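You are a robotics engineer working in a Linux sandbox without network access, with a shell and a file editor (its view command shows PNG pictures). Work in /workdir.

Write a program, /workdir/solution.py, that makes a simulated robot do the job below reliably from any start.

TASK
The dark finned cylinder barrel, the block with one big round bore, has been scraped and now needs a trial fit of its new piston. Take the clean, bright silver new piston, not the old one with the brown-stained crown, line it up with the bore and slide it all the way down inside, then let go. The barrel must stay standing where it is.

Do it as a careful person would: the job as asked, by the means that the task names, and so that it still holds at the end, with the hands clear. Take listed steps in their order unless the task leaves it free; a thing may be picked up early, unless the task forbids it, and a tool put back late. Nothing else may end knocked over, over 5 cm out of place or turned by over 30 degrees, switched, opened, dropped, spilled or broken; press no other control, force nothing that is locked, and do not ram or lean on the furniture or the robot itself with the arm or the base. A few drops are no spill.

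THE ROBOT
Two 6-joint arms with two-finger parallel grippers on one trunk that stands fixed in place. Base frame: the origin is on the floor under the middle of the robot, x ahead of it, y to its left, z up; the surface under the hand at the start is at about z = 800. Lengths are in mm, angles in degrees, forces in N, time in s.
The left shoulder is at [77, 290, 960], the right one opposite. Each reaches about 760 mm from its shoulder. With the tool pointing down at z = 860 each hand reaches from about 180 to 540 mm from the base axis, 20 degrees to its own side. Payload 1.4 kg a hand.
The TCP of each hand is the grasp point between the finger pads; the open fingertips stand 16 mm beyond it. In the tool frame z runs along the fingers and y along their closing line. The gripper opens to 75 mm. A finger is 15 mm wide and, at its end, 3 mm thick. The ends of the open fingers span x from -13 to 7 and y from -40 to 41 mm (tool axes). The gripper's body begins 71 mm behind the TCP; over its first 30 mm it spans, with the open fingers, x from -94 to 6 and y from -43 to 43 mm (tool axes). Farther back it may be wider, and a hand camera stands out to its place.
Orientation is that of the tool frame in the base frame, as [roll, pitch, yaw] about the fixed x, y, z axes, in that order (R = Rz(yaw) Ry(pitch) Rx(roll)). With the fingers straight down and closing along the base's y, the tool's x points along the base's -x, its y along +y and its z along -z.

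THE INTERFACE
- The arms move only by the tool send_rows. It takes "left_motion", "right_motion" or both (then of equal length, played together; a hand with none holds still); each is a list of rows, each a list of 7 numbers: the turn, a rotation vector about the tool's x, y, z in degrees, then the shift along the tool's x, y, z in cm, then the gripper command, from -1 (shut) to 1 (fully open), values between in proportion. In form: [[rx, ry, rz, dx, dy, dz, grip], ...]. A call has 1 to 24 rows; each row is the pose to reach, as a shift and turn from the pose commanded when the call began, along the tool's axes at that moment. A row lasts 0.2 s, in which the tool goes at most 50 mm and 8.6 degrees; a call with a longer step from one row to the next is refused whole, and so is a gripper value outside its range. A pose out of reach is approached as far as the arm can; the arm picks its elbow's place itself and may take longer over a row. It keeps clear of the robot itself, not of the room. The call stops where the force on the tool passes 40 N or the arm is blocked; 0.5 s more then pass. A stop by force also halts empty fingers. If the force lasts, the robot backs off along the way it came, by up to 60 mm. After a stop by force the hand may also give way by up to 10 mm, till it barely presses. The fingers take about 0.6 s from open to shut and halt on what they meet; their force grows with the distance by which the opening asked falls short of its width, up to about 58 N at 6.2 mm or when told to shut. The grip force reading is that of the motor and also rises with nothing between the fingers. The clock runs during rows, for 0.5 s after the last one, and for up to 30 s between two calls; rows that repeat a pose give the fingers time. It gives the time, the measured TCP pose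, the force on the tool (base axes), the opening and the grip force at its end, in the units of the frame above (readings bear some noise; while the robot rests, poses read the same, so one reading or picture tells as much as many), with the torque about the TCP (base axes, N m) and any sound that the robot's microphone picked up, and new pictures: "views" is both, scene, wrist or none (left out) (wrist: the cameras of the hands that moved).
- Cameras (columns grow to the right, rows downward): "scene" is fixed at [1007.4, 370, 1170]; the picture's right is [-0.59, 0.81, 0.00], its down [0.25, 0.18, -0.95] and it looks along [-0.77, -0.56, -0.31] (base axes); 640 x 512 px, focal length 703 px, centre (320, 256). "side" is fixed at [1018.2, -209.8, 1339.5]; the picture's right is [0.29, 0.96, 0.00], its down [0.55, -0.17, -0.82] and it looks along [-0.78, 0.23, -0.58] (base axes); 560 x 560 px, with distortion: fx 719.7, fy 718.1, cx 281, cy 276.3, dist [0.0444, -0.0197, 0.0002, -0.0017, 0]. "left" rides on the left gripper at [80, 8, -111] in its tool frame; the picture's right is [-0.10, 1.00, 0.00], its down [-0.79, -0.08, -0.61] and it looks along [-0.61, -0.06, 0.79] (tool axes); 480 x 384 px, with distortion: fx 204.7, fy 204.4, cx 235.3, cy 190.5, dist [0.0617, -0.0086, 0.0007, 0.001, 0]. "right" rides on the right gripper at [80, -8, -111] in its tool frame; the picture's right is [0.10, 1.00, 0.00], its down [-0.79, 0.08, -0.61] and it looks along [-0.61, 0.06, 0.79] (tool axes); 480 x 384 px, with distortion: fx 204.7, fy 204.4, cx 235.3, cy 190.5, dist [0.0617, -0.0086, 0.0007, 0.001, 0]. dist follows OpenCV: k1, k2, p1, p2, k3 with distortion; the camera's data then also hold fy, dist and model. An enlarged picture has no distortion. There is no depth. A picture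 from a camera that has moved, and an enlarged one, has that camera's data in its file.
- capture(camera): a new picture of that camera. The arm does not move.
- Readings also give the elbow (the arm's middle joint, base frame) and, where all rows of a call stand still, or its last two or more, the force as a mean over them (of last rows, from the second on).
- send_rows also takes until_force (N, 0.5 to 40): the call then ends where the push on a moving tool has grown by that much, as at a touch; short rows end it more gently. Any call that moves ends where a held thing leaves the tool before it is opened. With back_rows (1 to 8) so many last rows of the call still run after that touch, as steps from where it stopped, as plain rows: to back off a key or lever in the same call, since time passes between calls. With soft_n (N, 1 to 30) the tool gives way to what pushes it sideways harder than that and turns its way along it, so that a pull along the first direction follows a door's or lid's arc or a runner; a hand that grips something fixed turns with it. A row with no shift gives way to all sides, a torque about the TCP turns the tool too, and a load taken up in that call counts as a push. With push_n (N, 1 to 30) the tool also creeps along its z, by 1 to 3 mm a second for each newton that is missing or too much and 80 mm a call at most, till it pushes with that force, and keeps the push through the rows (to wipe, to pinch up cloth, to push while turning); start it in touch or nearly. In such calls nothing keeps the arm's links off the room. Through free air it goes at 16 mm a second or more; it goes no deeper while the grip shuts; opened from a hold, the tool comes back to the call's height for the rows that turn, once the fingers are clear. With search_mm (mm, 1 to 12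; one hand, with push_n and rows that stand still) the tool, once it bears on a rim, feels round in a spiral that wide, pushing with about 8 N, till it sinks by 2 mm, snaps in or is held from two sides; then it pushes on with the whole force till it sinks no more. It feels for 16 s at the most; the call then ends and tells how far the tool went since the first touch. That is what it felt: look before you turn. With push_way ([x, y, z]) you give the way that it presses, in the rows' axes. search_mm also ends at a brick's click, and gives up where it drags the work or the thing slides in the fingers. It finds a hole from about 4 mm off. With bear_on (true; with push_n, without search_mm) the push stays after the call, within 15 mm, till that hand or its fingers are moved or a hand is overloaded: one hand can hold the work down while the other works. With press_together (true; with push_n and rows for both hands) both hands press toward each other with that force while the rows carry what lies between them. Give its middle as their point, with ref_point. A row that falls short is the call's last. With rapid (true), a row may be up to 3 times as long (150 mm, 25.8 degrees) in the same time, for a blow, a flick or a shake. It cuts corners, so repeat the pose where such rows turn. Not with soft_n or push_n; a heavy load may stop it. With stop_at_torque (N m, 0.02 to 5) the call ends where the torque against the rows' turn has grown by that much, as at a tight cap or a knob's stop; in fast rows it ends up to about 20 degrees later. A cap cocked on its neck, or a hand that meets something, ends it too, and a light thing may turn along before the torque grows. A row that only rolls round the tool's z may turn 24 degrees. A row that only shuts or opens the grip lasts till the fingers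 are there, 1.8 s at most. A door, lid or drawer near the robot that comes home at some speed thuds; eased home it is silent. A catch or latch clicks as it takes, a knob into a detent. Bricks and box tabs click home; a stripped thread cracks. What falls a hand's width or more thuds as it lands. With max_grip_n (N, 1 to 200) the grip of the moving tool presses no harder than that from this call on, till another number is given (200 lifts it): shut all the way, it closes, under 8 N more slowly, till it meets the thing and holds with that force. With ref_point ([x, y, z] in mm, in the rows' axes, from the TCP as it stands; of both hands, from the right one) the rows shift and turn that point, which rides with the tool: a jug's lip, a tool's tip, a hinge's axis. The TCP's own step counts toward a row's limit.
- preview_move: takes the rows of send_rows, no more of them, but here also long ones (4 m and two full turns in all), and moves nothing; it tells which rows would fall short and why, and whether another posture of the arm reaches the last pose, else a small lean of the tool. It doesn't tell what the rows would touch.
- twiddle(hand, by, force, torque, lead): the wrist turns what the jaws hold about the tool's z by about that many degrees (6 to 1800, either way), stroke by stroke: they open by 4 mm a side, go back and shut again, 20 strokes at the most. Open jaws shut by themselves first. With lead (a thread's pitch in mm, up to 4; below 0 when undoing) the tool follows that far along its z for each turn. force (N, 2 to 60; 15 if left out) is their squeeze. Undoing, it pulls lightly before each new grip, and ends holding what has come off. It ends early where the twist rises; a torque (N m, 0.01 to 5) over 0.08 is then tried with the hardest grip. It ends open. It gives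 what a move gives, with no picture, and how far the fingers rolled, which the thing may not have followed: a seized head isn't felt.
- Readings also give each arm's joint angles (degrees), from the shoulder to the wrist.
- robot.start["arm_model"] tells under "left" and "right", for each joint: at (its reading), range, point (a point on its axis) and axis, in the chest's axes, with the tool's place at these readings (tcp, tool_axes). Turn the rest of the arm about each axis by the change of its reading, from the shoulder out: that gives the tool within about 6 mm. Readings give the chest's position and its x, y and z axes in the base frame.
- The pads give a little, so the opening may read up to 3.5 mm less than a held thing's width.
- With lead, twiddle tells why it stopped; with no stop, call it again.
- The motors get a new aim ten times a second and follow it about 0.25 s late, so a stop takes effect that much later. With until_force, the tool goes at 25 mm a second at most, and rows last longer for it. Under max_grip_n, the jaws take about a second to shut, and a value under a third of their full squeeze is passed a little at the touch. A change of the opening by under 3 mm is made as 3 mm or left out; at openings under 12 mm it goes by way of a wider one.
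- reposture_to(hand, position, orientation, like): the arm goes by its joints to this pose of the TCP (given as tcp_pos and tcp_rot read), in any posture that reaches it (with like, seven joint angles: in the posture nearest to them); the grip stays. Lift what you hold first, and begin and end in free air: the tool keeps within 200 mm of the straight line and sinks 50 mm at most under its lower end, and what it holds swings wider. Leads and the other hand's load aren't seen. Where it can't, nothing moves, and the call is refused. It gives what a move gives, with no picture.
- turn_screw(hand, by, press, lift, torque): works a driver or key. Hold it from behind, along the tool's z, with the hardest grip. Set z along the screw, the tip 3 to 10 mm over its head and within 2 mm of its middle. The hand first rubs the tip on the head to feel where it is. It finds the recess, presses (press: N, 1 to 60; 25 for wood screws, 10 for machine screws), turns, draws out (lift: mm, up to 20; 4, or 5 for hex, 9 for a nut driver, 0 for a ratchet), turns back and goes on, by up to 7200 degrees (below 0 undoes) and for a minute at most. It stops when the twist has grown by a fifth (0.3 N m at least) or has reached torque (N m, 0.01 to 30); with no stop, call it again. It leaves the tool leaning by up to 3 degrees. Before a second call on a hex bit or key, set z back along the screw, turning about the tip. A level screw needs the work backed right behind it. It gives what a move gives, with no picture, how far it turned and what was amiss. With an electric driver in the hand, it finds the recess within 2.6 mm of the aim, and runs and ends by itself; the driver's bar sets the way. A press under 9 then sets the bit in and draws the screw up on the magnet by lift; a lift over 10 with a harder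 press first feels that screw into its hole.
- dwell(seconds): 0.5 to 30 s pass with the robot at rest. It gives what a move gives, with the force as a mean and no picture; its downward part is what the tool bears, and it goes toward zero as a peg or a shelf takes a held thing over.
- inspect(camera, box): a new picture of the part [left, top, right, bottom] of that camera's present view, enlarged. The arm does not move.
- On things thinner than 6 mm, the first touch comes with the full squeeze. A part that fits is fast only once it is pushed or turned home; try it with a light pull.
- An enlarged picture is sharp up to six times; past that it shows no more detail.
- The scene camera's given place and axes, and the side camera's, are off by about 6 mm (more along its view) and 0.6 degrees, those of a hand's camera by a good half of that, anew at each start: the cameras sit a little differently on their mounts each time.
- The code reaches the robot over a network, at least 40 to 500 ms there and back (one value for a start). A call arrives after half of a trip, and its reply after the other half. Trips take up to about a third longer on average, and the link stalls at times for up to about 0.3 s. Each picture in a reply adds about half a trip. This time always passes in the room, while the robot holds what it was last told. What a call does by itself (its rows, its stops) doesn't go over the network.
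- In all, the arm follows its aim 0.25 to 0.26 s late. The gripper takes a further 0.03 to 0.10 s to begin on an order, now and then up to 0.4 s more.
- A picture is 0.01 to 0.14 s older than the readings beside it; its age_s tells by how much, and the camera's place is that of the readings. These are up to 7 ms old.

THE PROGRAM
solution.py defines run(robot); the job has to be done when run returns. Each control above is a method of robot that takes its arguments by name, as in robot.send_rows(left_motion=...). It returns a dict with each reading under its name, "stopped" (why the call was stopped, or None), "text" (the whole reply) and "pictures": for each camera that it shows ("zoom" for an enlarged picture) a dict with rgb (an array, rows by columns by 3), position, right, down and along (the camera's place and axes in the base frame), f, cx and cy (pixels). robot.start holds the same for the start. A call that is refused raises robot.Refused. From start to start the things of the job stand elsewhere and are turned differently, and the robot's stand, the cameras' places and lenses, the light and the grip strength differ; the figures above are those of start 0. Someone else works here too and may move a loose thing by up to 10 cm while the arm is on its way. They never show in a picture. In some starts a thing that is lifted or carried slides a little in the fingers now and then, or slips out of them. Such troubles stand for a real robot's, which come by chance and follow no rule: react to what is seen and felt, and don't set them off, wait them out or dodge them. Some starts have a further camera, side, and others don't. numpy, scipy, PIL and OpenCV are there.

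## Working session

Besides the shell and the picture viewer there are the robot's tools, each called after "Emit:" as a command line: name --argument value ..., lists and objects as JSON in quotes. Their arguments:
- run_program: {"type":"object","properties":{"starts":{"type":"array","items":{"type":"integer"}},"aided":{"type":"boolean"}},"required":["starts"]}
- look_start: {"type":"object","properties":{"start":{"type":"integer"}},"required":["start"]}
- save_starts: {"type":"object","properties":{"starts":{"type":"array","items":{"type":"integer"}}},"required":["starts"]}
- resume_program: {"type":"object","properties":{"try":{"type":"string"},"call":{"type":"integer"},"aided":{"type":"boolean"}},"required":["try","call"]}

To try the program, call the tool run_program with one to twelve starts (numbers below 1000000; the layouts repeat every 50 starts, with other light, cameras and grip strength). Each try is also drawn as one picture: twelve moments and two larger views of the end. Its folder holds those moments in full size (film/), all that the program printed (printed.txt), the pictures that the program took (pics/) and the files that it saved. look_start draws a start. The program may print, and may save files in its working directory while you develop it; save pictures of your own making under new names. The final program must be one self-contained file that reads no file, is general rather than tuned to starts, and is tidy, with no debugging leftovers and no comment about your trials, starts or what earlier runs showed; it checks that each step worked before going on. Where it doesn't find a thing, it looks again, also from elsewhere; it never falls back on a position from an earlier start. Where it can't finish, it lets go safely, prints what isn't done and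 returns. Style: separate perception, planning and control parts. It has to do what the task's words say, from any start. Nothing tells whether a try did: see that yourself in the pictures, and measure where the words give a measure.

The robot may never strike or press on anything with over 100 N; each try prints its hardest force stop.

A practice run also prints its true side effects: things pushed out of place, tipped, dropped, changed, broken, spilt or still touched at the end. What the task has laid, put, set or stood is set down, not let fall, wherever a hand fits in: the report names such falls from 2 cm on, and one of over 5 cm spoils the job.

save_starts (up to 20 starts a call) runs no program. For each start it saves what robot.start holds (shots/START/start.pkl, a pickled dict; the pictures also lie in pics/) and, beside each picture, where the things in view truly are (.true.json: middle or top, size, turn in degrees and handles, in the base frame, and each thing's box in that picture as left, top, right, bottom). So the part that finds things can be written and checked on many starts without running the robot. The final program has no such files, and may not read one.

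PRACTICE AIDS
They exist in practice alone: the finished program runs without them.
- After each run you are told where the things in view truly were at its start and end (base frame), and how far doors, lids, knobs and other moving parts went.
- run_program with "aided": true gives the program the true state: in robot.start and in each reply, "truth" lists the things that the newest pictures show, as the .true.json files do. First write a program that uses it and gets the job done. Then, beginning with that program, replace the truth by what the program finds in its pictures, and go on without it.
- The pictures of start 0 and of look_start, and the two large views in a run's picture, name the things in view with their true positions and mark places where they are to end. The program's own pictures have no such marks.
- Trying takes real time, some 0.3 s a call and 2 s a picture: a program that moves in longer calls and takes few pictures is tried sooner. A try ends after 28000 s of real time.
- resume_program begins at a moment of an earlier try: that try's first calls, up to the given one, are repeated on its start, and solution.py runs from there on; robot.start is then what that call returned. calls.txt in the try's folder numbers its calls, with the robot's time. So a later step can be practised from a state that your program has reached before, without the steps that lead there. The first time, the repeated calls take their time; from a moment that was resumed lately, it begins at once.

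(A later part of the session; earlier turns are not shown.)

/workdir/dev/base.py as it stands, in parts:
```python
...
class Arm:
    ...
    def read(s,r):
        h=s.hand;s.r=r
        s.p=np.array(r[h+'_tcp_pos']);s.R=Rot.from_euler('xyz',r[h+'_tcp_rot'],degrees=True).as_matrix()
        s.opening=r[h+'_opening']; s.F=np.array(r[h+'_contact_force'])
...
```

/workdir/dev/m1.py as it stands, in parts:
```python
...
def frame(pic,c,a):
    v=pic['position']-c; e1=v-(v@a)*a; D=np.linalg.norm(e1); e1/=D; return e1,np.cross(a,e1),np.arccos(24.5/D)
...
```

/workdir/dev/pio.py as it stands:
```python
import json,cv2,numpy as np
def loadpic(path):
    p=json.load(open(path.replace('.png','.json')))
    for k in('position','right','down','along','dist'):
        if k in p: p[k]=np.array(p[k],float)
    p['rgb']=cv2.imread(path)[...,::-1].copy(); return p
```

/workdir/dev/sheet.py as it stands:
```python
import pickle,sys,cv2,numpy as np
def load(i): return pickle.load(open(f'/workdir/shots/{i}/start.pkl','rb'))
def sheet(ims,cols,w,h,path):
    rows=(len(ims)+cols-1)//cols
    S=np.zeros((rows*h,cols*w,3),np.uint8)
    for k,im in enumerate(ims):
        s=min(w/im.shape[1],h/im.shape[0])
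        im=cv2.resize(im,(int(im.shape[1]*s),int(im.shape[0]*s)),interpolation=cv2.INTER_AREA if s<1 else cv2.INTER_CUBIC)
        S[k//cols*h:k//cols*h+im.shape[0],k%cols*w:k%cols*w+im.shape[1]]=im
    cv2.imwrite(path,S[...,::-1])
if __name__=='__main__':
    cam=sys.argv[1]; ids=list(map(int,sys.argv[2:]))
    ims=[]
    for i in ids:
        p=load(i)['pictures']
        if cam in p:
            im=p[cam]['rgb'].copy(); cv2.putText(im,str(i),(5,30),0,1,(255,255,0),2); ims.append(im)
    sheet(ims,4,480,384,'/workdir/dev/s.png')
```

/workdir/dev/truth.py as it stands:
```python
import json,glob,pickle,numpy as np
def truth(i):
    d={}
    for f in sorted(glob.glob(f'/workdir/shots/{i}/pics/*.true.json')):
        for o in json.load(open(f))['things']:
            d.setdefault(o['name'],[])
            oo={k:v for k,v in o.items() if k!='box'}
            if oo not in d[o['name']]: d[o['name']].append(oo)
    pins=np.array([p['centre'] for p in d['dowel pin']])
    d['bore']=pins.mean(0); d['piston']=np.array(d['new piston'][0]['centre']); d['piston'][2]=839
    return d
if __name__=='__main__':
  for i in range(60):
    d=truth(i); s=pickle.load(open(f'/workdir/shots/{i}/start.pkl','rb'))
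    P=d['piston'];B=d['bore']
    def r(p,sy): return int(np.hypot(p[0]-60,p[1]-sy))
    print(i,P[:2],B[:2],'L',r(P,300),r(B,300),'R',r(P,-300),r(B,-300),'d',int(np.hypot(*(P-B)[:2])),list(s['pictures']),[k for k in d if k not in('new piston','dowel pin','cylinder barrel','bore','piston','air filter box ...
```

View /workdir/dev/s.png

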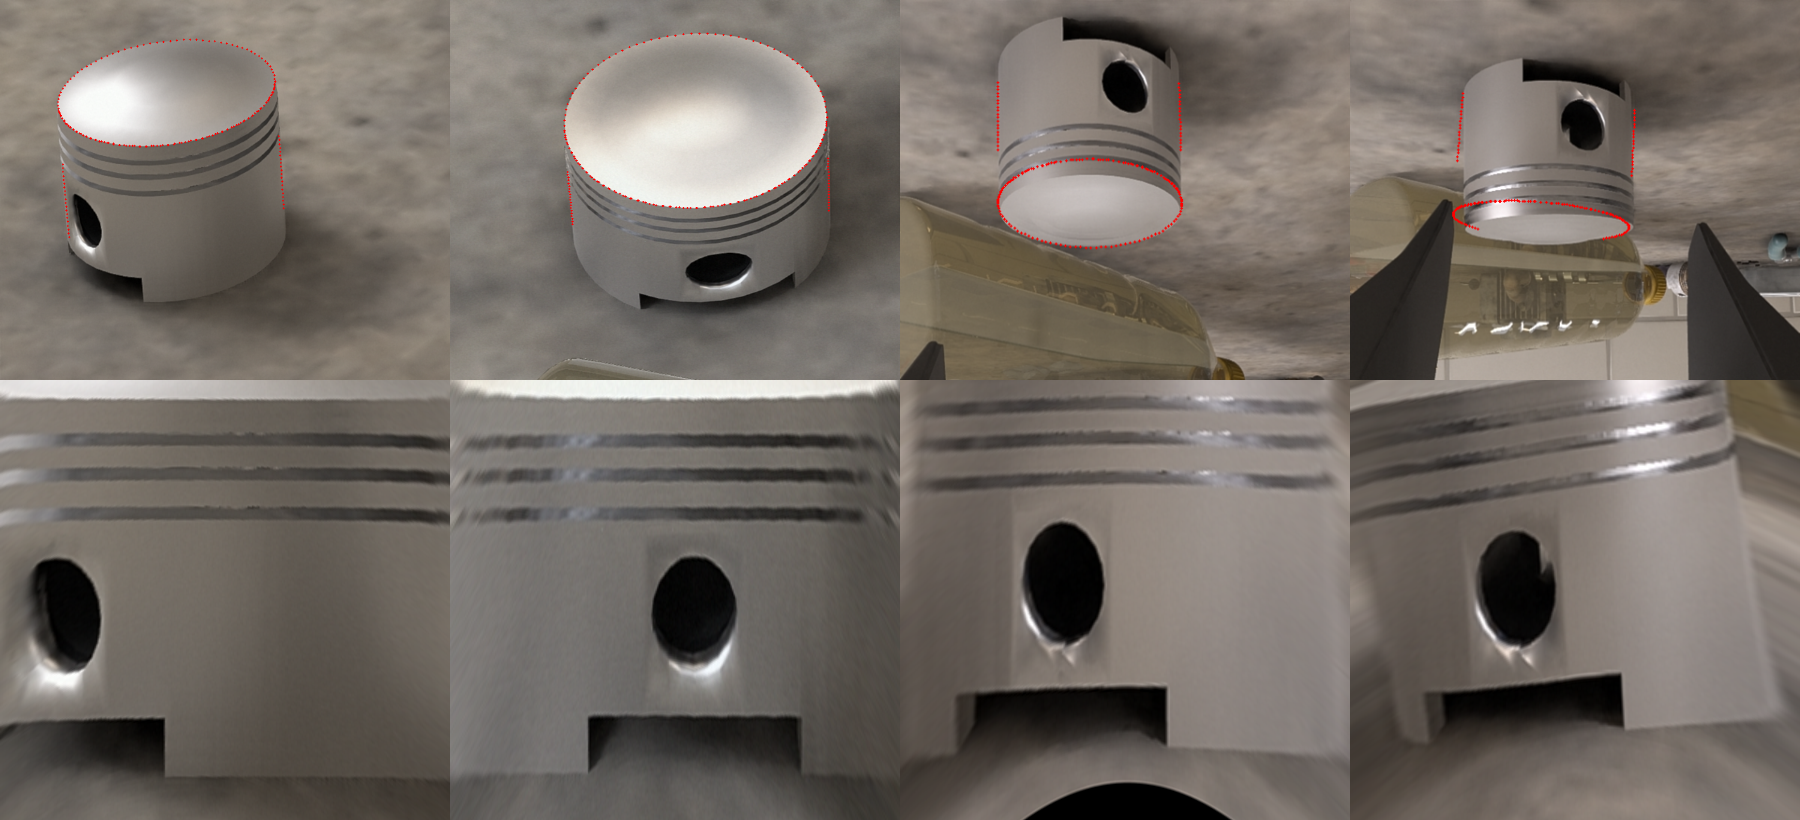

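```bash
cd /workdir; mkdir -p src; cat > src/00_head.py <<'E'
"""Trial fit of the new piston in the cylinder barrel.

Lengths are in mm, angles in degrees, forces in N; places are in the base frame.
"""
from dataclasses import dataclass

import cv2
import numpy as np
from scipy.ndimage import uniform_filter1d
from scipy.spatial.transform import Rotation

UP = np.array([0.0, 0.0, 1.0])

BENCH_Z = 800.0
PISTON_RADIUS = 24.7
CROWN_RADIUS = 24.6
PISTON_HEIGHT = 38.0            # crown's edge to skirt's end
NOTCH_DEPTH = 32.0              # crown's edge to the notches in the skirt
RING_DEPTHS = (4.0, 7.5, 11.5)
BORE_RADIUS = 25.0
BARREL_HEIGHT = 88.0
CROWN_Z = BENCH_Z + PISTON_HEIGHT
DECK_Z = BENCH_Z + BARREL_HEIGHT


def unit(v):
    return v / np.linalg.norm(v, axis=-1, keepdims=True)


def flat(v):
    return v * [1.0, 1.0, 0.0]


def turn_matrix(rotation_vector):
    return Rotation.from_rotvec(rotation_vector, degrees=True).as_matrix()


def turn_vector(matrix):
    return Rotation.from_matrix(matrix).as_rotvec(degrees=True)


def turn_between(a, b):
    """The shortest rotation vector that takes the unit vector a to b."""
    normal = np.cross(a, b)
    sine = np.linalg.norm(normal)
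    return normal / max(sine, 1e-9) * np.degrees(np.arctan2(sine, a @ b))


def angle_between(a, b):
    return np.linalg.norm(turn_between(a, b))


E
cat > src/10_perception.py <<'E'
# ---------------------------------------------------------------- perception

class View:
    """A picture together with its camera."""

    def __init__(self, picture):
        self.rgb = np.asarray(picture["rgb"], np.float32)
        self.eye = np.array(picture["position"], float)
        self.axes = np.array([picture[k] for k in ("right", "down", "along")], float)
        self.focal = np.array([picture["f"], picture.get("fy", picture["f"])], float)
        self.middle = np.array([picture["cx"], picture["cy"]], float)
        self.lens = np.array(picture.get("dist", np.zeros(5)), float)
        self.size = np.array(self.rgb.shape[1::-1])

    def project(self, points):
        """Pixels of points; those behind or far beside the camera land outside the picture."""
        local = (points - self.eye) @ self.axes.T
        depth = np.maximum(local[..., 2], 1e-3)
        x, y = np.clip(local[..., 0] / depth, -2, 2), np.clip(local[..., 1] / depth, -2, 2)
        if self.lens.any():
            k1, k2, p1, p2, k3 = self.lens
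            r2 = x * x + y * y
            gain = 1 + r2 * (k1 + r2 * (k2 + r2 * k3))
            x, y = (x * gain + 2 * p1 * x * y + p2 * (r2 + 2 * x * x),
                    y * gain + 2 * p2 * x * y + p1 * (r2 + 2 * y * y))
        return np.stack([x, y], -1) * self.focal + self.middle

    def shows(self, pixels):
        return np.all((pixels >= 1) & (pixels <= self.size - 2), axis=-1)

    def scale_at(self, point):
        """Pixels to a mm."""
        return self.focal[0] / np.maximum((point - self.eye) @ self.axes[2], 1.0)

    def box_round(self, point, span):
        """The part of the picture that shows `span` mm round a point, or None."""
        middle = self.project(point)
        if not self.shows(middle):
            return None
        half = np.minimum(self.size / 2, self.size / self.size[1] * span / 2 * self.scale_at(point))
        middle = np.clip(middle, half, self.size - half)
        return [int(round(v)) for v in (*(middle - half), *(middle + half))]


def sample(image, pixels):
    pixels = pixels.astype(np.float32)
    return cv2.remap(image, pixels, None, cv2.INTER_LINEAR, borderMode=cv2.BORDER_REPLICATE)


def lookup(image, pixels, *layer):
    columns = np.clip(np.rint(pixels[..., 0]), 0, image.shape[1] - 1).astype(int)
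    rows = np.clip(np.rint(pixels[..., 1]), 0, image.shape[0] - 1).astype(int)
    return image[(rows, columns, *layer)]


def curve_normals(pixels):
    tangent = np.gradient(pixels, axis=-2) + 1e-9
    return unit(tangent[..., ::-1] * [-1, 1])


@dataclass
class Round:
    """The piston (by the middle of its crown) or the bore (by the middle of its mouth)."""
    centre: np.ndarray
    axis: np.ndarray
    quality: float = 0.0

    def facing(self, eye):
        """Two directions across the axis, the first toward the eye, and the eye's distance."""
        toward = eye - self.centre
        toward = toward - (toward @ self.axis)[..., None] * self.axis
        return unit(toward), np.cross(self.axis, unit(toward)), np.linalg.norm(toward, axis=-1)

    def points(self, eye, angles, depths, radius):
        """Points on a cylinder round the axis; angle 0 (radians) faces the eye."""
        front, side, _ = self.facing(eye)
        angles, depths = np.broadcast_arrays(angles, depths)
        ring = (np.cos(angles)[..., None] * front[..., None, :]
                + np.sin(angles)[..., None] * side[..., None, :])
        return self.centre[..., None, :] + radius * ring - depths[..., None] * self.axis

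    def nudged(self, step, eye):
        front, side, _ = self.facing(eye)
        axis = unit(self.axis + np.radians(step[3]) * front + np.radians(step[4]) * side)
        return Round(self.centre + step[:3], axis)


def piston_outline(piston, eye, density):
    """The piston's visible curves, as (kind, weight in the quality, points)."""
    def arc(start, end, depth, radius=PISTON_RADIUS):
        count = max(3, int(abs(end - start) * radius * density))
        return piston.points(eye, np.linspace(start, end, count), depth, radius)

    limb = np.arccos(PISTON_RADIUS / np.maximum(piston.facing(eye)[2], 26.0))[..., None]
    height = unit(eye - np.mean(np.atleast_2d(piston.centre), axis=0)) @ piston.axis
    flank = np.linspace(3.0, NOTCH_DEPTH - 1, max(3, int(36 * density)))
    curves = [("edge", 1.0, piston.points(eye, side * limb, flank, PISTON_RADIUS))
              for side in (-1, 1)]
    curves.append(("edge", 1.0, arc(-1.3, 1.3, 0.0, CROWN_RADIUS)))
    if height > 0.2:
        curves.append(("edge", 1.0, arc(1.5, 2 * np.pi - 1.5, 0.0, CROWN_RADIUS)))
    curves += [("edge", 0.5, arc(-1.25, 1.25, depth)) for depth in (NOTCH_DEPTH, PISTON_HEIGHT)]
    curves += [("line", 1.0, arc(-1.25, 1.25, depth)) for depth in RING_DEPTHS]
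    return curves


def bore_outline(bore, eye, density):
    angles = np.linspace(-np.pi, np.pi, int(240 * density), endpoint=False)
    return [("rim", 1.0, bore.points(eye, angles, 0.0, BORE_RADIUS))]


def piston_mask(view, piston, margin=1.0):
    """Nonzero where the piston hides what lies behind it."""
    angles = np.linspace(-np.pi, np.pi, 60)
    ends = [piston.points(view.eye, angles, depth, PISTON_RADIUS + margin)
            for depth in (-margin, PISTON_HEIGHT + margin)]
    hull = cv2.convexHull(np.rint(view.project(np.vstack(ends))).astype(np.int32))
    return cv2.fillConvexPoly(np.zeros(view.rgb.shape[:2], np.uint8), hull, 1)


def match_curve(view, image, kind, points, reach, hidden):
    """Seeks a curve in the picture, within `reach` mm to either side of where it is expected.

    Gives its pixels, normals, the offsets found (px) and how clear each is (0 to 1).
    """
    pixels = view.project(points)
    normals = curve_normals(pixels)
    scale = float(np.mean(view.scale_at(points)))
    step = max(0.5, reach * scale / 12)
    half = max(1, round((1.1 * scale if kind == "line" else max(1.0, 0.3 * scale)) / step))
    count = int(np.ceil(reach * scale / step)) + 1
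    offsets = np.arange(-count - half, count + half + 1) * step
    profile = sample(image, pixels[:, None] + offsets[:, None] * normals[:, None])
    profile = uniform_filter1d(profile, 3 if kind == "rim" else 5, axis=0, mode="nearest")
    inner, between, outer = profile[:, :-2 * half], profile[:, half:-half], profile[:, 2 * half:]
    level = (inner + outer).mean(-1) / 2
    if kind == "line":
        response = (np.minimum(inner, outer) + (inner + outer) / 2 - 2 * between).mean(-1) / 2
        clarity = response / (0.06 * level + 2)
    elif kind == "rim":
        response = (outer - inner).mean(-1)
        clarity = response / (0.5 * level + 4)
    else:
        response = np.sqrt(((outer - inner) ** 2).mean(-1))
        clarity = response / (0.06 * level + 2)
    offsets = offsets[half:-half]
    peak = (response[:, 1:-1] >= response[:, :-2]) & (response[:, 1:-1] > response[:, 2:])
    clarity = np.where(peak, np.maximum(clarity[:, 1:-1], 0), 0)
    nearness = np.exp(-0.5 * (offsets[1:-1] / (0.7 * reach * scale)) ** 2)
    best = np.argmax(np.sqrt(clarity) * nearness, axis=1)
    rows = np.arange(len(best))
    before, at, after = (response[rows, best + k] for k in range(3))
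    shift = 0.5 * (before - after) / np.minimum(before - 2 * at + after, -1e-6)
    clarity = clarity[rows, best] ** 2
    seen = view.shows(pixels)
    if hidden is not None:
        seen &= lookup(hidden, pixels) == 0
    return (pixels, normals, offsets[best + 1] + step * np.clip(shift, -1, 1),
            clarity / (1 + clarity), seen)


def fit(view, outline, guess, hidden=None, sway=6.0, reaches=(3, 3, 2, 2, 1.4, 1.0, 0.7, 0.7)):
    """Draws a guess onto the edges in the picture; `sway` is how far its axis may be off."""
    scale = view.scale_at(guess.centre)
    image = cv2.GaussianBlur(view.rgb, (0, 0), max(0.6, 0.18 * scale))
    pose = guess
    for reach in reaches:
        curves = outline(pose, view.eye, 0.8)
        matches = [match_curve(view, image, kind, points, max(reach, 1.5 / scale), hidden)
                   for kind, _, points in curves]
        pixels, normals, offsets, clarity, seen = map(np.concatenate, zip(*matches))
        slopes = []
        for step in np.eye(5) * 0.01:
            moved = outline(pose.nudged(step, view.eye), view.eye, 0.8)
            moved = np.concatenate([points for _, _, points in moved])
            if len(moved) != len(pixels):
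                return Round(pose.centre, pose.axis)
            slopes.append(((view.project(moved) - pixels) * normals).sum(1) / 0.01)
        slopes, misses = np.array(slopes).T / scale, offsets / scale
        front, side, _ = pose.facing(view.eye)
        lean = np.degrees([(guess.axis - pose.axis) @ front, (guess.axis - pose.axis) @ side])
        spread = max(0.3 * reach, 0.5 / scale)
        damping = np.diag([1e-4] * 3 + [(3 * spread / sway) ** 2] * 2)
        step = np.zeros(5)
        for width in (3, 2, 1, 1, 1):
            weights = seen * clarity / (1 + ((misses - slopes @ step) / (width * spread)) ** 2) ** 2
            step = np.linalg.solve(slopes.T * weights @ slopes + damping,
                                   slopes.T * weights @ misses + damping @ np.r_[0, 0, 0, lean])
        pose = pose.nudged(step, view.eye)
        if not 0.6 < view.scale_at(pose.centre) / scale < 1.6:
            return Round(guess.centre, guess.axis)
    share = seen * np.concatenate([np.full(len(points), weight) for _, weight, points in curves])
    agreement = clarity * np.exp(-0.5 * ((misses - slopes @ step) / spread) ** 2)
    pose.quality = float(agreement @ (share > 0) / max(share.sum(), 0.3 * len(share)))
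    return pose


def edge_maps(view, scale, tolerance):
    """How clear an edge runs near each pixel, for 16 directions of rising brightness."""
    grey = cv2.GaussianBlur(view.rgb.mean(2), (0, 0), max(0.6, 0.35 * scale))
    gy, gx = np.gradient(grey * max(1.0, 0.6 * scale))
    contrast = np.hypot(gx, gy) / (0.03 * grey + 1.5)
    strength = contrast ** 2 / (1 + contrast ** 2)
    direction = np.arctan2(gy, gx)
    width = 2 * max(1, round(tolerance * scale)) + 1
    disc = cv2.getStructuringElement(cv2.MORPH_ELLIPSE, (width, width))
    layers = [strength * np.maximum(np.cos(direction - k * np.pi / 8), 0) ** 8 for k in range(16)]
    layers = [cv2.blur(cv2.dilate(layer.astype(np.float32), disc), (3, 3)) for layer in layers]
    return grey, np.stack(layers, -1)


def edge_support(view, maps, kind, points):
    """For each of many placings of a curve, how well the edges run along it."""
    pixels = view.project(points)
    normals = curve_normals(pixels)
    way = np.rint(np.arctan2(normals[..., 1], normals[..., 0]) * 8 / np.pi).astype(int)
    along, against, left, right = (lookup(maps, pixels, (way + k) % 16) for k in (0, 8, 4, 12))
    if kind == "edge":
        along = np.maximum(along, against)
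    elif kind == "line":
        along = (along + against) / 2
    elif kind == "rim":
        along = along - 0.3 * against
    return (along - 0.5 * np.maximum(left, right)) * view.shows(pixels), pixels


def piston_scores(view, grey, maps, placings):
    curves = piston_outline(placings, view.eye, 0.16)
    weights = (1.5, 1.5) + tuple(weight for _, weight, _ in curves[2:])
    support = sum(weight * edge_support(view, maps, kind, points)[0].mean(1)
                  for weight, (kind, _, points) in zip(weights, curves)) / sum(weights)
    skirt = placings.points(view.eye, np.tile(np.linspace(-1.1, 1.1, 6), 2),
                            np.repeat([16.0, 28.0], 6), PISTON_RADIUS)
    crown = placings.points(view.eye, np.linspace(-1.5, 1.5, 8), 0.0, 12.0)
    colour = np.median(lookup(view.rgb, view.project(np.concatenate([skirt, crown], 1))), axis=1)
    brightness = colour.mean(1) / np.percentile(grey, 70)
    tint = np.ptp(colour, axis=1) / (colour.max(1) + 1)
    return support - np.maximum(0.6 - brightness, 0) - np.maximum(tint - 0.25, 0)


def bore_scores(view, grey, maps, placings, hidden=None):
    (kind, _, points), = bore_outline(placings, view.eye, 0.15)
    support, pixels = edge_support(view, maps, kind, points)
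    angles = np.linspace(-np.pi, np.pi, 16, endpoint=False)
    inside = view.project(placings.points(view.eye, angles, 0.0, np.tile([[19.0], [9.0]], (8, 1))))
    dark = np.clip(1.5 - 4 * lookup(grey, inside) / np.percentile(grey, 70), 0, 1)
    open_rim = 1.0 if hidden is None else lookup(hidden, pixels) == 0
    open_inside = 1.0 if hidden is None else lookup(hidden, inside) == 0
    return (support * open_rim).mean(1) - ((1 - dark) * open_inside).mean(1)


def best_placings(view, scores, centres, axis, count, tolerance):
    """The best few of many possible centres, no two of them alike in the picture."""
    centres = centres[view.shows(view.project(centres))]
    if not len(centres):
        return []
    grey, maps = edge_maps(view, float(np.median(view.scale_at(centres))), tolerance)
    parts = np.array_split(centres, len(centres) // 4000 + 1)
    values = np.concatenate([scores(view, grey, maps, Round(part, axis)) for part in parts])
    pixels, scales = view.project(centres), view.scale_at(centres)
    found = []
    while len(found) < count and np.isfinite(values.max()):
        k = np.argmax(values)
        found.append(Round(centres[k], axis, float(values[k])))
        values[np.linalg.norm(pixels - pixels[k], axis=1) < 8 * tolerance * scales[k]] = -np.inf
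    return found


def bench_grid(height, low=(330, -380), high=(800, 380), step=2.5):
    x, y = np.meshgrid(np.arange(low[0], high[0], step), np.arange(low[1], high[1], step))
    return np.column_stack([x.ravel(), y.ravel(), np.full(x.size, height)])


def sight_grid(view, centre, across, along, step=2.0):
    """Centres round a guess: `across` mm beside the line of sight, `along` mm on it."""
    distance = np.linalg.norm(centre - view.eye)
    sight = (centre - view.eye) / distance
    side = unit(np.cross(sight, view.axes[1]))
    offsets = np.arange(-across, across + step / 2, step)
    a, b = (v.reshape(-1, 1) for v in np.meshgrid(offsets, offsets))
    rays = unit(distance * sight + a * side + b * np.cross(sight, side))
    count = int(round(along / distance / 0.045))
    return np.concatenate([view.eye + rays * distance * 1.045 ** k
                           for k in range(-count, count + 1)])


def find_piston(view, guess, across, along, sway=6.0):
    """The best fit of the piston near a guess."""
    centres = sight_grid(view, guess.centre, across, along)
    placings = best_placings(view, piston_scores, centres, guess.axis, 3, 1.2)
    fits = [fit(view, piston_outline, placing, sway=sway) for placing in [guess] + placings]
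    best = max(fits, key=lambda found: found.quality)
    ring_pitch = np.mean(np.diff(RING_DEPTHS)) * best.axis
    fits += [fit(view, piston_outline, Round(best.centre + k * ring_pitch, guess.axis), sway=sway)
             for k in (-1, 1)]
    return max(fits, key=lambda found: found.quality)


def find_bore(view, guess, across, along, sway=6.0, piston=None):
    """The best fit of the bore near a guess; a piston may hide a part of it."""
    hidden = None if piston is None else piston_mask(view, piston)
    centres = sight_grid(view, guess.centre, across, along)
    placings = best_placings(view, lambda *args: bore_scores(*args, hidden), centres,
                             guess.axis, 3, 1.2)
    fits = [fit(view, bore_outline, placing, hidden, sway) for placing in [guess] + placings]
    return max(fits, key=lambda found: found.quality)


E
cat > dev/lib.py <<'E'
import sys,glob,time
sys.path.insert(0,'/workdir/dev')
exec(''.join(open(f).read() for f in sorted(glob.glob('/workdir/src/[01]*.py'))))
from pio import loadpic
from sheet import sheet,load
from truth import truth
def draw(view,items,im=None):
    im=view.rgb.astype(np.uint8).copy() if im is None else im
    for outline,pose,col in items:
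        for kind,_,P in outline(pose,view.eye,.35):
            for q in view.project(P): cv2.circle(im,tuple(np.rint(q*16).astype(int)),10,col,-1,cv2.LINE_AA,4)
    return im
E
cat > dev/t1.py <<'E'
from lib import *
import sys
ids=range(int(sys.argv[1]),int(sys.argv[2]))
for i in ids:
    s=load(i);T=truth(i);line=f'{i:3d}'
    for cam in('scene','side'):
        if cam not in s['pictures']: continue
        v=View(s['pictures'][cam]);t=time.time()
        for name,sc,z in(('piston',piston_scores,CROWN_Z),('bore',bore_scores,DECK_Z)):
            c=best_placings(v,sc,bench_grid(z),UP,5,1.5)
            d=[np.linalg.norm(v.project(p.centre)-v.project(T[name].astype(float)))/v.scale_at(p.centre) for p in c]
            k=[j for j,x in enumerate(d) if x<35]
            o=[p.quality for p,x in zip(c,d) if x>=35]
            line+=f' | {cam[:2]} {name[0]} '+(f'#{k[0]} {c[k[0]].quality:.2f} e{np.linalg.norm((c[k[0]].centre-T[name])[:2]):3.0f}' if k else 'MISS        ')+f' o{max(o+[-1]):5.2f}'
    print(line,round(time.time()-t,1),flush=True)
E
cd dev; (python3 t1.py 0 30 > a.txt & python3 t1.py 30 60 > b.txt; wait; cat a.txt b.txt)
```

```text
  0 | sc p #0 0.52 e 17 o 0.22 | sc b #0 0.84 e 17 o 0.34 | si p #0 0.55 e  8 o 0.33 | si b #0 0.82 e  9 o 0.27 2.4
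  1 | sc p #0 0.33 e 13 o 0.26 | sc b #0 0.86 e  9 o 0.36 | si p #0 0.58 e 15 o 0.54 | si b #0 0.81 e 16 o-0.01 3.5
  2 | sc p #0 0.61 e 12 o 0.34 | sc b #0 0.75 e 12 o 0.33 | si p #1 0.51 e  6 o 0.53 | si b #0 0.83 e  6 o-1.00 2.7
  3 | sc p #0 0.49 e 12 o 0.29 | sc b #0 0.64 e 18 o 0.24 | si p #0 0.68 e  9 o 0.38 | si b #0 0.70 e  9 o 0.02 1.5
  4 | sc p #0 0.55 e 12 o 0.32 | sc b #0 0.45 e 26 o 0.22 | si p #0 0.58 e 12 o 0.29 | si b #0 0.83 e 10 o 0.02 2.7
  5 | sc p #0 0.35 e 48 o 0.27 | sc b #0 0.32 e 70 o 0.20 | si p #0 0.61 e  5 o 0.30 | si b #0 0.77 e  3 o 0.06 2.5
  6 | sc p #0 0.39 e  6 o 0.28 | sc b #0 0.64 e  7 o 0.17 | si p #0 0.45 e  2 o 0.37 | si b #0 0.90 e  2 o 0.25 2.0
  7 | sc p #0 0.54 e 17 o 0.34 | sc b #0 0.49 e 16 o 0.31 | si p #1 0.53 e 10 o 0.63 | si b #0 0.87 e 11 o-0.07 2.7
  8 | sc p #0 0.57 e  6 o 0.25 | sc b #0 0.63 e 10 o-0.03 | si p #0 0.50 e  1 o 0.35 | si b #0 0.80 e  2 o 0.18 3.7
  9 | sc p #0 0.34 e 23 o 0.31 | sc b #0 0.35 e 89 o 0.28 | si p #0 0.48 e  5 o 0.41 | si b #0 0.91 e  5 o 0.13 3.1
 10 | sc p #0 0.53 e  9 o 0.31 | sc b #0 0.65 e 12 o 0.20 | si p #0 0.58 e  4 o 0.53 | si b #0 0.77 e  4 o-0.28 2.1
 11 | sc p #0 0.39 e 66 o 0.33 | sc b #0 0.81 e 40 o 0.48 | si p #1 0.51 e  7 o 0.53 | si b #0 0.83 e  5 o 0.02 3.4
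 12 | sc p #0 0.54 e 12 o 0.30 | sc b #0 0.87 e 11 o 0.47 | si p #1 0.58 e 11 o 0.60 | si b #0 0.81 e 10 o 0.13 2.4
 13 | sc p #0 0.52 e 13 o 0.31 | sc b #0 0.60 e 15 o 0.17 | si p #0 0.50 e  6 o 0.28 | si b #0 0.86 e  6 o 0.25 2.3
 14 | sc p #0 0.64 e  9 o 0.35 | sc b #0 0.79 e  6 o 0.33 | si p #0 0.61 e  5 o 0.35 | si b #0 0.77 e  6 o-0.28 1.8
 15 | sc p #0 0.51 e 10 o 0.27 | sc b #0 0.87 e 10 o 0.31 | si p #1 0.50 e  8 o 0.59 | si b #0 0.87 e  6 o 0.02 3.3
 16 | sc p #0 0.40 e 70 o 0.37 | sc b #0 0.58 e 65 o 0.43 | si p #0 0.52 e 14 o 0.52 | si b #0 0.85 e 11 o 0.30 2.7
 17 | sc p #0 0.53 e 12 o 0.34 | sc b #0 0.54 e 17 o 0.05 | si p #1 0.55 e  6 o 0.56 | si b #0 0.79 e  6 o 0.27 3.3
 18 | sc p #0 0.37 e 31 o 0.25 | sc b #0 0.47 e 38 o 0.21 | si p #0 0.61 e  4 o 0.58 | si b #0 0.79 e  2 o 0.04 3.5
 19 | sc p #0 0.39 e 10 o 0.29 | sc b #0 0.80 e 11 o 0.32 | si p #0 0.48 e  7 o 0.45 | si b #0 0.86 e  6 o 0.26 2.4
 20 | sc p #0 0.59 e 16 o 0.30 | sc b #0 0.72 e 18 o 0.17 | si p #0 0.47 e  9 o 0.43 | si b #0 0.85 e  8 o 0.05 2.6
 21 | sc p #0 0.40 e 15 o 0.27 | sc b #0 0.77 e  6 o 0.32 | si p #1 0.53 e  6 o 0.60 | si b #0 0.80 e  5 o-0.08 3.3
 22 | sc p #0 0.55 e  6 o 0.34 | sc b #0 0.52 e  8 o 0.15 | si p #1 0.57 e 15 o 0.64 | si b #0 0.90 e 10 o-0.04 3.2
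 23 | sc p #0 0.32 e 32 o 0.30 | sc b #0 0.79 e 26 o 0.30 | si p #1 0.49 e  7 o 0.56 | si b #0 0.86 e  7 o 0.11 2.7
 24 | sc p #0 0.53 e  8 o 0.32 | sc b #0 0.73 e  9 o-0.09 | si p #0 0.50 e  8 o 0.39 | si b #0 0.87 e 10 o 0.15 3.4
 25 | sc p #0 0.54 e 10 o 0.27 | sc b #0 0.78 e 21 o 0.26 | si p #0 0.61 e  6 o 0.41 | si b #0 0.80 e  6 o-0.11 3.5
 26 | sc p #0 0.47 e  9 o 0.32 | sc b #0 0.85 e  7 o 0.28 | si p #0 0.61 e  2 o 0.45 | si b #0 0.88 e  2 o-0.19 3.0
 27 | sc p #0 0.46 e  6 o 0.27 | sc b #0 0.62 e 16 o 0.06 | si p #0 0.57 e  5 o 0.55 | si b #0 0.88 e  4 o 0.01 2.8
 28 | sc p #0 0.48 e 14 o 0.35 | sc b #0 0.54 e 18 o 0.16 | si p #0 0.60 e  4 o 0.54 | si b #0 0.93 e  2 o 0.02 2.3
 29 | sc p #0 0.56 e  4 o 0.31 | sc b #0 0.92 e  2 o 0.23 | si p #0 0.54 e 11 o 0.47 | si b #0 0.80 e  9 o-0.02 2.8
 30 | sc p #0 0.51 e 37 o 0.29 | sc b #0 0.48 e 55 o 0.09 | si p #0 0.57 e  1 o 0.30 | si b #0 0.87 e  2 o 0.14 3.3
 31 | sc p #0 0.59 e 14 o 0.29 | sc b #0 0.50 e 12 o 0.21 | si p #0 0.56 e  2 o 0.26 | si b #0 0.82 e  1 o 0.14 3.0
 32 | sc p #0 0.51 e 15 o 0.25 | sc b #0 0.81 e  9 o 0.28 | si p #1 0.49 e  8 o 0.51 | si b #0 0.77 e  9 o-0.03 2.8
 33 | sc p #0 0.49 e  4 o 0.26 | sc b #0 0.78 e  4 o 0.30 | si p #0 0.65 e 11 o 0.48 | si b #0 0.77 e 11 o-0.12 2.8
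 34 | sc p #0 0.40 e 25 o 0.35 | sc b #0 0.91 e 21 o 0.30 | si p #1 0.55 e  4 o 0.57 | si b #0 0.80 e  3 o 0.04 2.8
 35 | sc p #0 0.54 e 11 o 0.31 | sc b #0 0.74 e  8 o 0.27 | si p #0 0.58 e  3 o 0.27 | si b #0 0.75 e  4 o-0.13 1.9
 36 | sc p #0 0.40 e  4 o 0.25 | sc b #0 0.84 e  8 o 0.32 | si p #1 0.45 e  6 o 0.59 | si b #0 0.80 e 10 o-0.12 3.7
 37 | sc p #0 0.47 e 15 o 0.30 | sc b #0 0.70 e  8 o 0.35 | si p #0 0.51 e  8 o 0.34 | si b #0 0.43 e 10 o 0.09 3.3
 38 | sc p #0 0.40 e  7 o 0.27 | sc b #0 0.55 e 30 o 0.16 | si p #0 0.54 e 10 o 0.41 | si b #0 0.69 e 11 o-0.05 3.3
 39 | sc p #0 0.44 e 29 o 0.27 | sc b #0 0.87 e 19 o 0.37 | si p #0 0.56 e  8 o 0.32 | si b #0 0.84 e 13 o 0.11 2.9
 40 | sc p #0 0.39 e  4 o 0.33 | sc b #0 0.35 e 13 o-0.08 | si p #0 0.43 e  6 o 0.24 | si b #0 0.88 e  6 o 0.30 2.5
 41 | sc p #0 0.59 e  7 o 0.31 | sc b #0 0.55 e 19 o 0.10 | si p #0 0.50 e  6 o 0.43 | si b #0 0.84 e  5 o 0.29 1.7
 42 | sc p #0 0.31 e 22 o 0.30 | sc b #0 0.51 e 31 o 0.30 | si p #1 0.54 e 13 o 0.68 | si b #0 0.75 e 12 o-0.03 2.9
 43 | sc p #0 0.54 e  7 o 0.30 | sc b #0 0.77 e  8 o 0.34 | si p #0 0.44 e  9 o 0.33 | si b #0 0.82 e 10 o 0.21 2.9
 44 | sc p #0 0.63 e  5 o 0.34 | sc b #0 0.86 e  4 o 0.36 | si p #0 0.51 e  8 o 0.25 | si b #0 0.84 e  7 o 0.23 3.1
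 45 | sc p #0 0.44 e 12 o 0.25 | sc b #0 0.82 e  9 o 0.35 | si p #1 0.50 e  6 o 0.58 | si b #0 0.84 e  6 o-0.02 2.8
 46 | sc p #0 0.46 e 34 o 0.32 | sc b #0 0.57 e 31 o 0.37 | si p #0 0.55 e  6 o 0.29 | si b #0 0.83 e  5 o 0.26 3.1
 47 | sc p #0 0.62 e 13 o 0.40 | sc b #0 0.61 e 18 o 0.32 | si p #0 0.65 e  2 o 0.64 | si b #0 0.82 e  2 o 0.18 2.0
 48 | sc p #0 0.47 e 19 o 0.28 | sc b #0 0.67 e 24 o 0.39 | si p #0 0.64 e  9 o 0.55 | si b #0 0.85 e  9 o-0.17 3.5
 49 | sc p #0 0.55 e  9 o 0.28 | sc b #0 0.86 e  6 o 0.33 | si p #0 0.63 e  7 o 0.39 | si b #0 0.82 e  6 o 0.25 2.0
 50 | sc p #0 0.69 e 15 o 0.35 | sc b #0 0.75 e 13 o 0.36 | si p #0 0.49 e 11 o 0.34 | si b #0 0.89 e  8 o 0.19 2.2
 51 | sc p #0 0.43 e 21 o 0.31 | sc b #0 0.50 e 27 o 0.11 | si p #0 0.45 e  5 o 0.36 | si b #0 0.84 e  4 o-0.07 3.0
 52 | sc p #0 0.59 e 10 o 0.29 | sc b #0 0.47 e 16 o 0.11 | si p #0 0.62 e  8 o 0.39 | si b #0 0.73 e  9 o-0.09 1.5
 53 | sc p #0 0.47 e 11 o 0.34 | sc b #0 0.86 e 11 o 0.35 | si p #0 0.41 e  8 o 0.26 | si b #0 0.84 e  5 o-0.04 2.7
 54 | sc p #0 0.41 e 22 o 0.32 | sc b #0 0.46 e 26 o 0.14 | si p #0 0.63 e  1 o 0.61 | si b #0 0.82 e  2 o-0.08 3.6
 55 | sc p #0 0.39 e 21 o 0.31 | sc b #0 0.51 e 15 o 0.40 | si p #0 0.51 e  7 o 0.31 | si b #0 0.91 e  7 o 0.17 3.1
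 56 | sc p #0 0.45 e  4 o 0.30 | sc b #0 0.47 e  6 o 0.11 | si p #0 0.53 e  6 o 0.43 | si b #0 0.89 e  5 o 0.10 2.0
 57 | sc p #0 0.51 e  6 o 0.28 | sc b #0 0.53 e  6 o 0.02 | si p #0 0.50 e  4 o 0.32 | si b #0 0.78 e  0 o 0.32 2.1
 58 | sc p #0 0.52 e 23 o 0.32 | sc b #0 0.70 e 30 o 0.06 | si p #0 0.46 e  7 o 0.42 | si b #0 0.83 e  4 o 0.08 3.3
 59 | sc p #0 0.46 e 19 o 0.34 | sc b #4 0.20 e 39 o 0.34 | si p #1 0.52 e  3 o 0.58 | si b #0 0.83 e  3 o 0.02 2.6
```

```bash
cd /workdir; python3 - <<'E'
import re
p='/workdir/src/10_perception.py'; s=open(p).read()
old=s[s.index("    colour = np.median(lookup(view.rgb"):s.index("def bore_scores")]
new='''    for points in (skirt, crown):
        colour = np.median(lookup(view.rgb, view.project(points)), axis=1)
        brightness = colour.mean(1) / np.percentile(grey, 70)
        tint = np.ptp(colour, axis=1) / (colour.max(1) + 1)
        support -= np.maximum(0.5 - brightness, 0) + np.maximum(tint - 0.25, 0)
    return support


'''
s=s.replace(old,new); open(p,'w').write(s)
E
cat > dev/t2.py <<'E'
from lib import *
d='/workdir/runs/005_start0/pics/'
P=np.array([606,-123,838.]);B=np.array([534,37,888.]);H=np.array([534,37,945.])
ims=[]
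for n,p,b in(('001',P,None),('002',None,B),('003',P,None),('004',None,B),('007',P,None),('011',P,None),('012',P,None),('013',P,None),('018',H,B),('019',H,B),('020',H,B)):
    v=View(loadpic(d+n+'_zoom.png'));it=[];t=time.time();pp=None
    if p is not None:
        pp=find_piston(v,Round(p,UP),25,25);it.append((piston_outline,pp,(255,0,0)))
        print(n,'piston',pp.centre.round(1),np.degrees(pp.axis[:2]).round(1),round(pp.quality,2),round(time.time()-t,1))
    if b is not None:
        bb=find_bore(v,Round(b,UP),25,25,piston=pp);it.append((bore_outline,bb,(0,255,0)))
        print(n,'bore  ',bb.centre.round(1),np.degrees(bb.axis[:2]).round(1),round(bb.quality,2),round(time.time()-t,1))
    if pp and b is not None:
        Q=turn_matrix(turn_between(bb.axis,UP)); print('   rel',(Q@(pp.centre-38*pp.axis-bb.centre)).round(2),np.degrees((Q@pp.axis)[:2]).round(1))
    ims.append(draw(v,it))
sheet(ims,4,480,400,'/workdir/dev/s.png')
E
cd dev; python3 t2.py
```

```text
001 piston [ 617.7 -127.3  848.1] [-0.2  0.4] 0.73 1.4
002 bore   [540.4  28.2 893.8] [-0.6  0.2] 0.74 0.4
003 piston [ 607.5 -119.3  845. ] [-0.  -0.2] 0.76 1.1
004 bore   [532.1  41.6 891.2] [ 0.  -0.2] 0.8 0.5
007 piston [ 606.  -132.7  828.7] [1.7 5.8] 0.75 1.4
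011 piston [ 599.6 -133.7  837.9] [-7.3  2. ] 0.34 1.1
012 piston [ 618.4 -126.7  848.5] [-0.5  0.3] 0.71 1.3
013 piston [ 607.4 -119.3  845. ] [-0.  -0.2] 0.71 0.9
018 piston [531.3  35.6 934.2] [-0.4  0.4] 0.67 0.8
018 bore   [542.2  24.7 883.2] [-0.3  5.9] 0.71 1.2
   rel [-10.53   9.21  14.05] [-0.2 -5.5]
019 piston [541.7  43.1 951.3] [ 0.9 -3.8] 0.57 0.9
019 bore   [541.6  29.1 894.4] [-0.5  0.3] 0.72 1.2
   rel [-0.31 16.42 18.99] [ 1.4 -4.1]
020 piston [527.2  46.3 946.2] [-0.4 -5.5] 0.57 0.9
020 bore   [532.7  41.3 891.7] [-0.1 -0. ] 0.84 1.2
   rel [-5.2   8.64 16.68] [-0.4 -5.5]
```

View /workdir/dev/s.png

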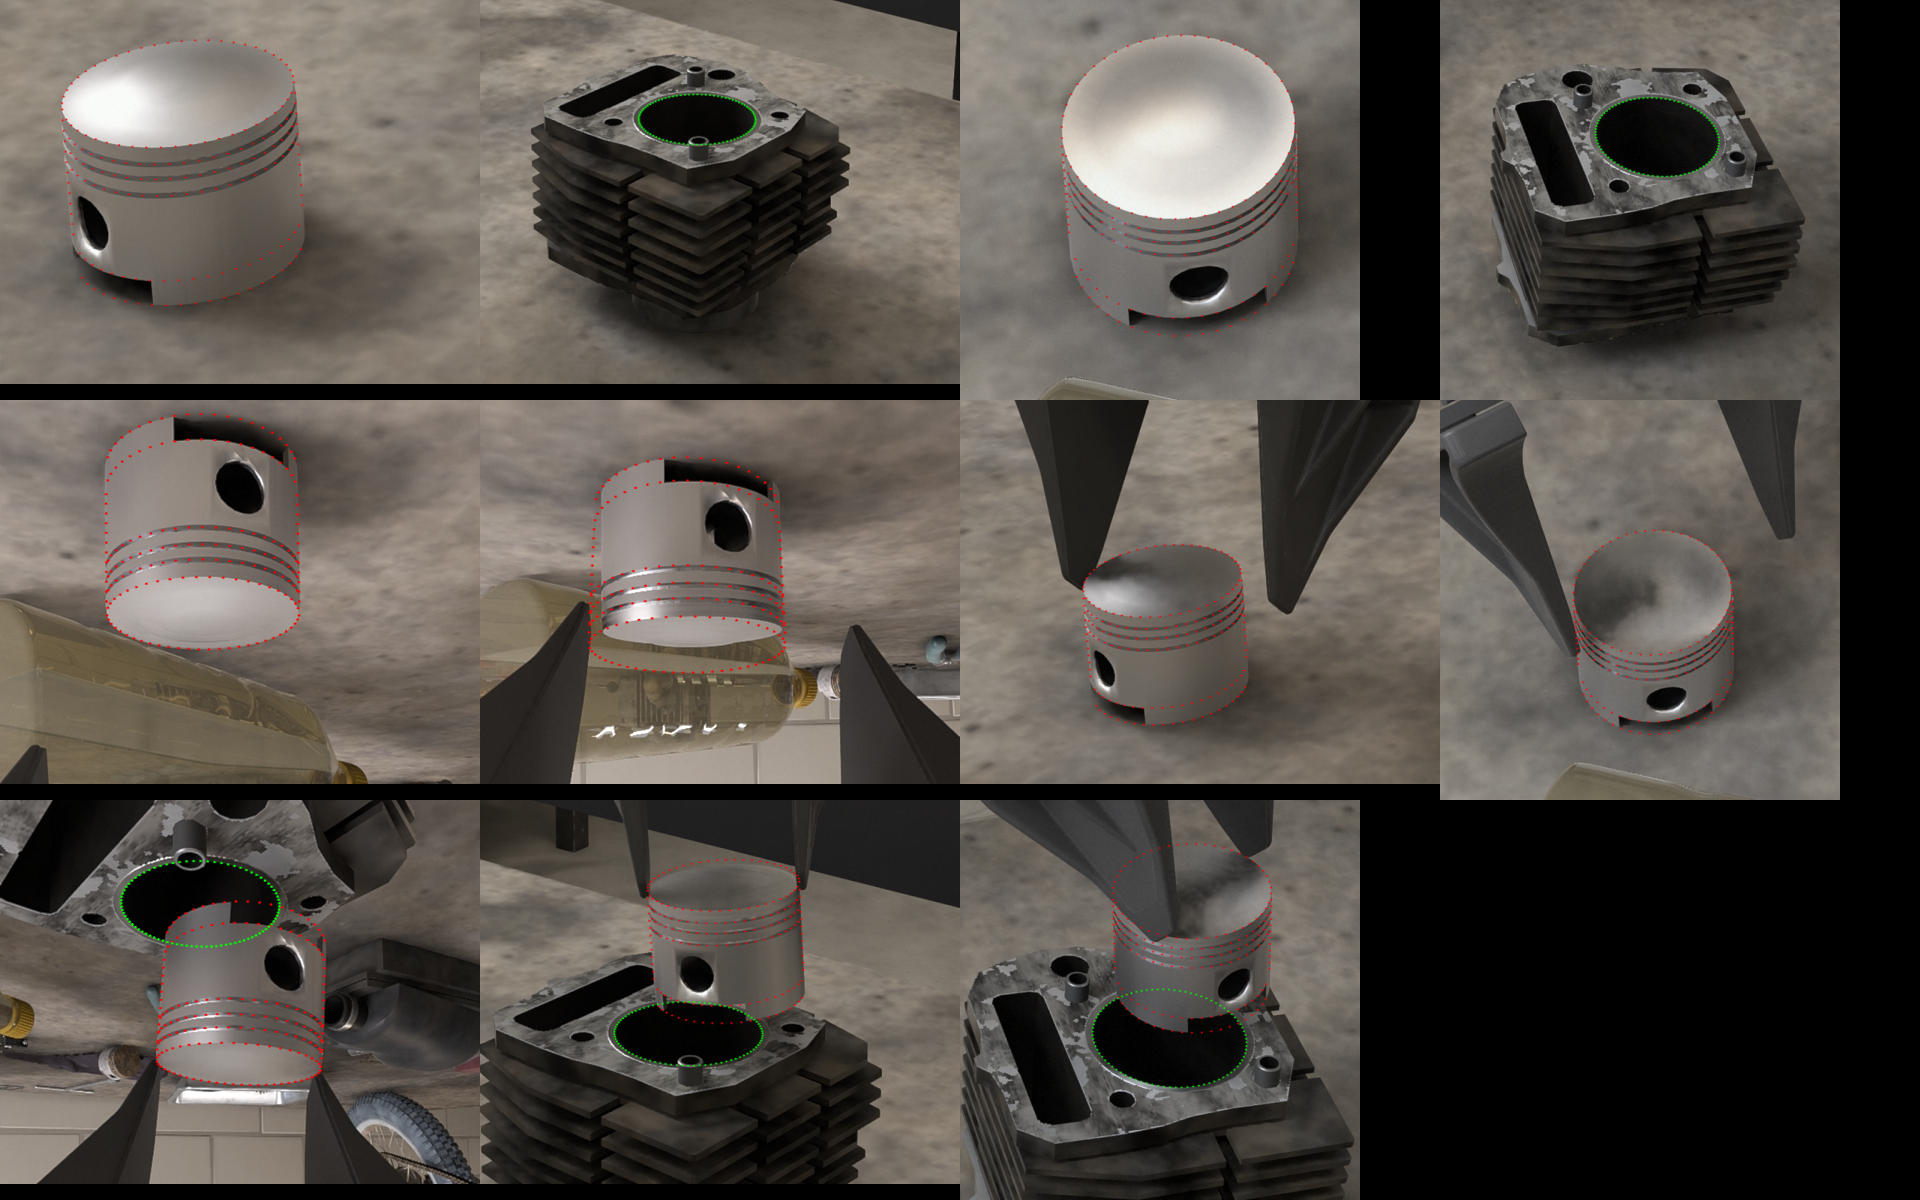

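```bash
cd /workdir/dev; cat > t3.py <<'E'
from lib import *
def toolframe(s,h): return np.array(s[h+'_tcp_pos']),Rotation.from_euler('xyz',s[h+'_tcp_rot'],degrees=True).as_matrix()
out=[]
for h in('left','right'):
    # rectify onto the tool plane x=+4 and align by the tips
    ims=[];tips=[]
    for i in range(60):
        s=load(i);v=View(s['pictures'][h]);p,R=toolframe(s,h)
        if i<3: print(h,((v.eye-p)@R).round(1),(v.axes@R).round(3)[2],v.focal,v.middle)
        y,z=np.meshgrid(np.arange(-70,70,.25),np.arange(45,-35,-.25))
        P=p+np.stack([4+0*y,y,z],-1)@R.T
        im=sample(v.rgb,v.project(P)).mean(2); im/=np.median(im[:,230:330]); ims.append(im)
    ims=np.array(ims); res=[]
    for side,(a,b) in enumerate(((40,240),(320,520))):
        ref=np.median(np.minimum(ims,.7),0)[:,a:b]
        for it in range(3):
            al=[];sh=[]
            for im in ims:
                c=np.minimum(im[:,a:b],.7).astype(np.float32)
                m=cv2.matchTemplate(c,ref[60:220,40:160].astype(np.float32),cv2.TM_CCOEFF_NORMED); dy,dx=np.unravel_index(m.argmax(),m.shape); dy-=60;dx-=40
                sh.append((dx,dy))
            sh=np.array(sh,float); sh-=np.median(sh,0)
            al=[cv2.warpAffine(im[:,a:b],np.float32([[1,0,-d[0]],[0,1,-d[1]]]),(b-a,im.shape[0]),borderMode=cv2.BORDER_REPLICATE) for im,d in zip(ims,sh)]
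            full=np.median(al,0); ref=np.minimum(full,.7)
        print(h,side,'mean',sh.mean(0)/4,'sd',sh.std(0)/4)
        thr=(np.median(full[250:,80:120])+np.median(full[60:100]))/2
        rows=[]
        for zz in (20,19,18,17,16,15,14,13,12,10,5,0,-5,-10,-15):
            r=int((45-zz)*4); k=np.where(full[r]<thr)[0]
            if len(k): rows.append((zz,float((k[0]+a)/4-70),float((k[-1]+a)/4-70)))
        print(rows)
        out.append(np.dstack([np.clip(full*200,0,255).astype(np.uint8)]*3))
sheet(out,4,300,480,'s.png')
E
python3 t3.py
```

```text
left [  80.4    7.9 -111. ] [-0.608 -0.06   0.792] [204.7 204.4] [235.3 190.5]
left [  80.6    7.7 -110.9] [-0.609 -0.059  0.791] [204.7 204.4] [235.3 190.5]
left [  80.     7.8 -111.2] [-0.608 -0.06   0.792] [204.7 204.4] [235.3 190.5]
left 0 mean [-0.27916667  1.15833333] sd [2.73636455 5.61989892]
[(20, -41.25, -39.0), (19, -41.5, -38.25), (18, -41.75, -37.75), (17, -41.75, -37.25), (16, -42.0, -37.0), (15, -42.25, -36.75), (14, -42.5, -36.25), (13, -42.5, -36.0), (12, -42.75, -35.5), (10, -43.0, -34.75), (5, -44.0, -33.25), (0, -44.75, -32.0), (-5, -45.75, -31.0), (-10, -47.5, -29.75), (-15, -49.5, -28.75)]
left 1 mean [0.2125     1.72916667] sd [2.83902309 6.18015838]
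[(20, 39.0, 41.25), (19, 38.5, 41.75), (18, 38.25, 41.75), (17, 38.0, 42.0), (16, 37.75, 42.25), (15, 37.5, 42.5), (14, 37.25, 42.5), (13, 37.0, 42.75), (12, 36.75, 43.0), (10, 36.25, 43.25), (5, 35.25, 44.25), (0, 34.25, 45.0), (-5, 33.75, 46.0), (-10, 32.75, 47.5), (-15, 32.25, 49.75)]
right [  79.8   -8.1 -111.9] [-0.608  0.059  0.792] [204.7 204.4] [235.3 190.5]
right [  81.2   -8.1 -111.8] [-0.61  0.06  0.79] [204.7 204.4] [235.3 190.5]
right [  80.1   -8.4 -112.1] [-0.608  0.061  0.791] [204.7 204.4] [235.3 190.5]
right 0 mean [-0.10416667  0.10416667] sd [2.72843502 4.75203721]
[(17, -41.0, -40.0), (16, -41.5, -38.75), (15, -41.75, -38.25), (14, -41.75, -38.0), (13, -42.0, -37.75), (12, -42.25, -37.5), (10, -42.5, -37.0), (5, -43.5, -36.0), (0, -44.25, -35.0), (-5, -45.25, -34.25), (-10, -46.25, -33.5), (-15, -48.0, -32.75)]
right 1 mean [-0.2    -0.1125] sd [2.91897528 4.76716744]
[(17, 40.5, 42.0), (16, 39.25, 42.25), (15, 38.75, 42.5), (14, 38.25, 42.75), (13, 38.0, 42.75), (12, 37.5, 43.0), (10, 36.75, 43.5), (5, 35.0, 44.25), (0, 33.25, 45.25), (-5, 32.25, 46.0), (-10, 31.25, 47.0), (-15, 30.0, 49.0)]
```

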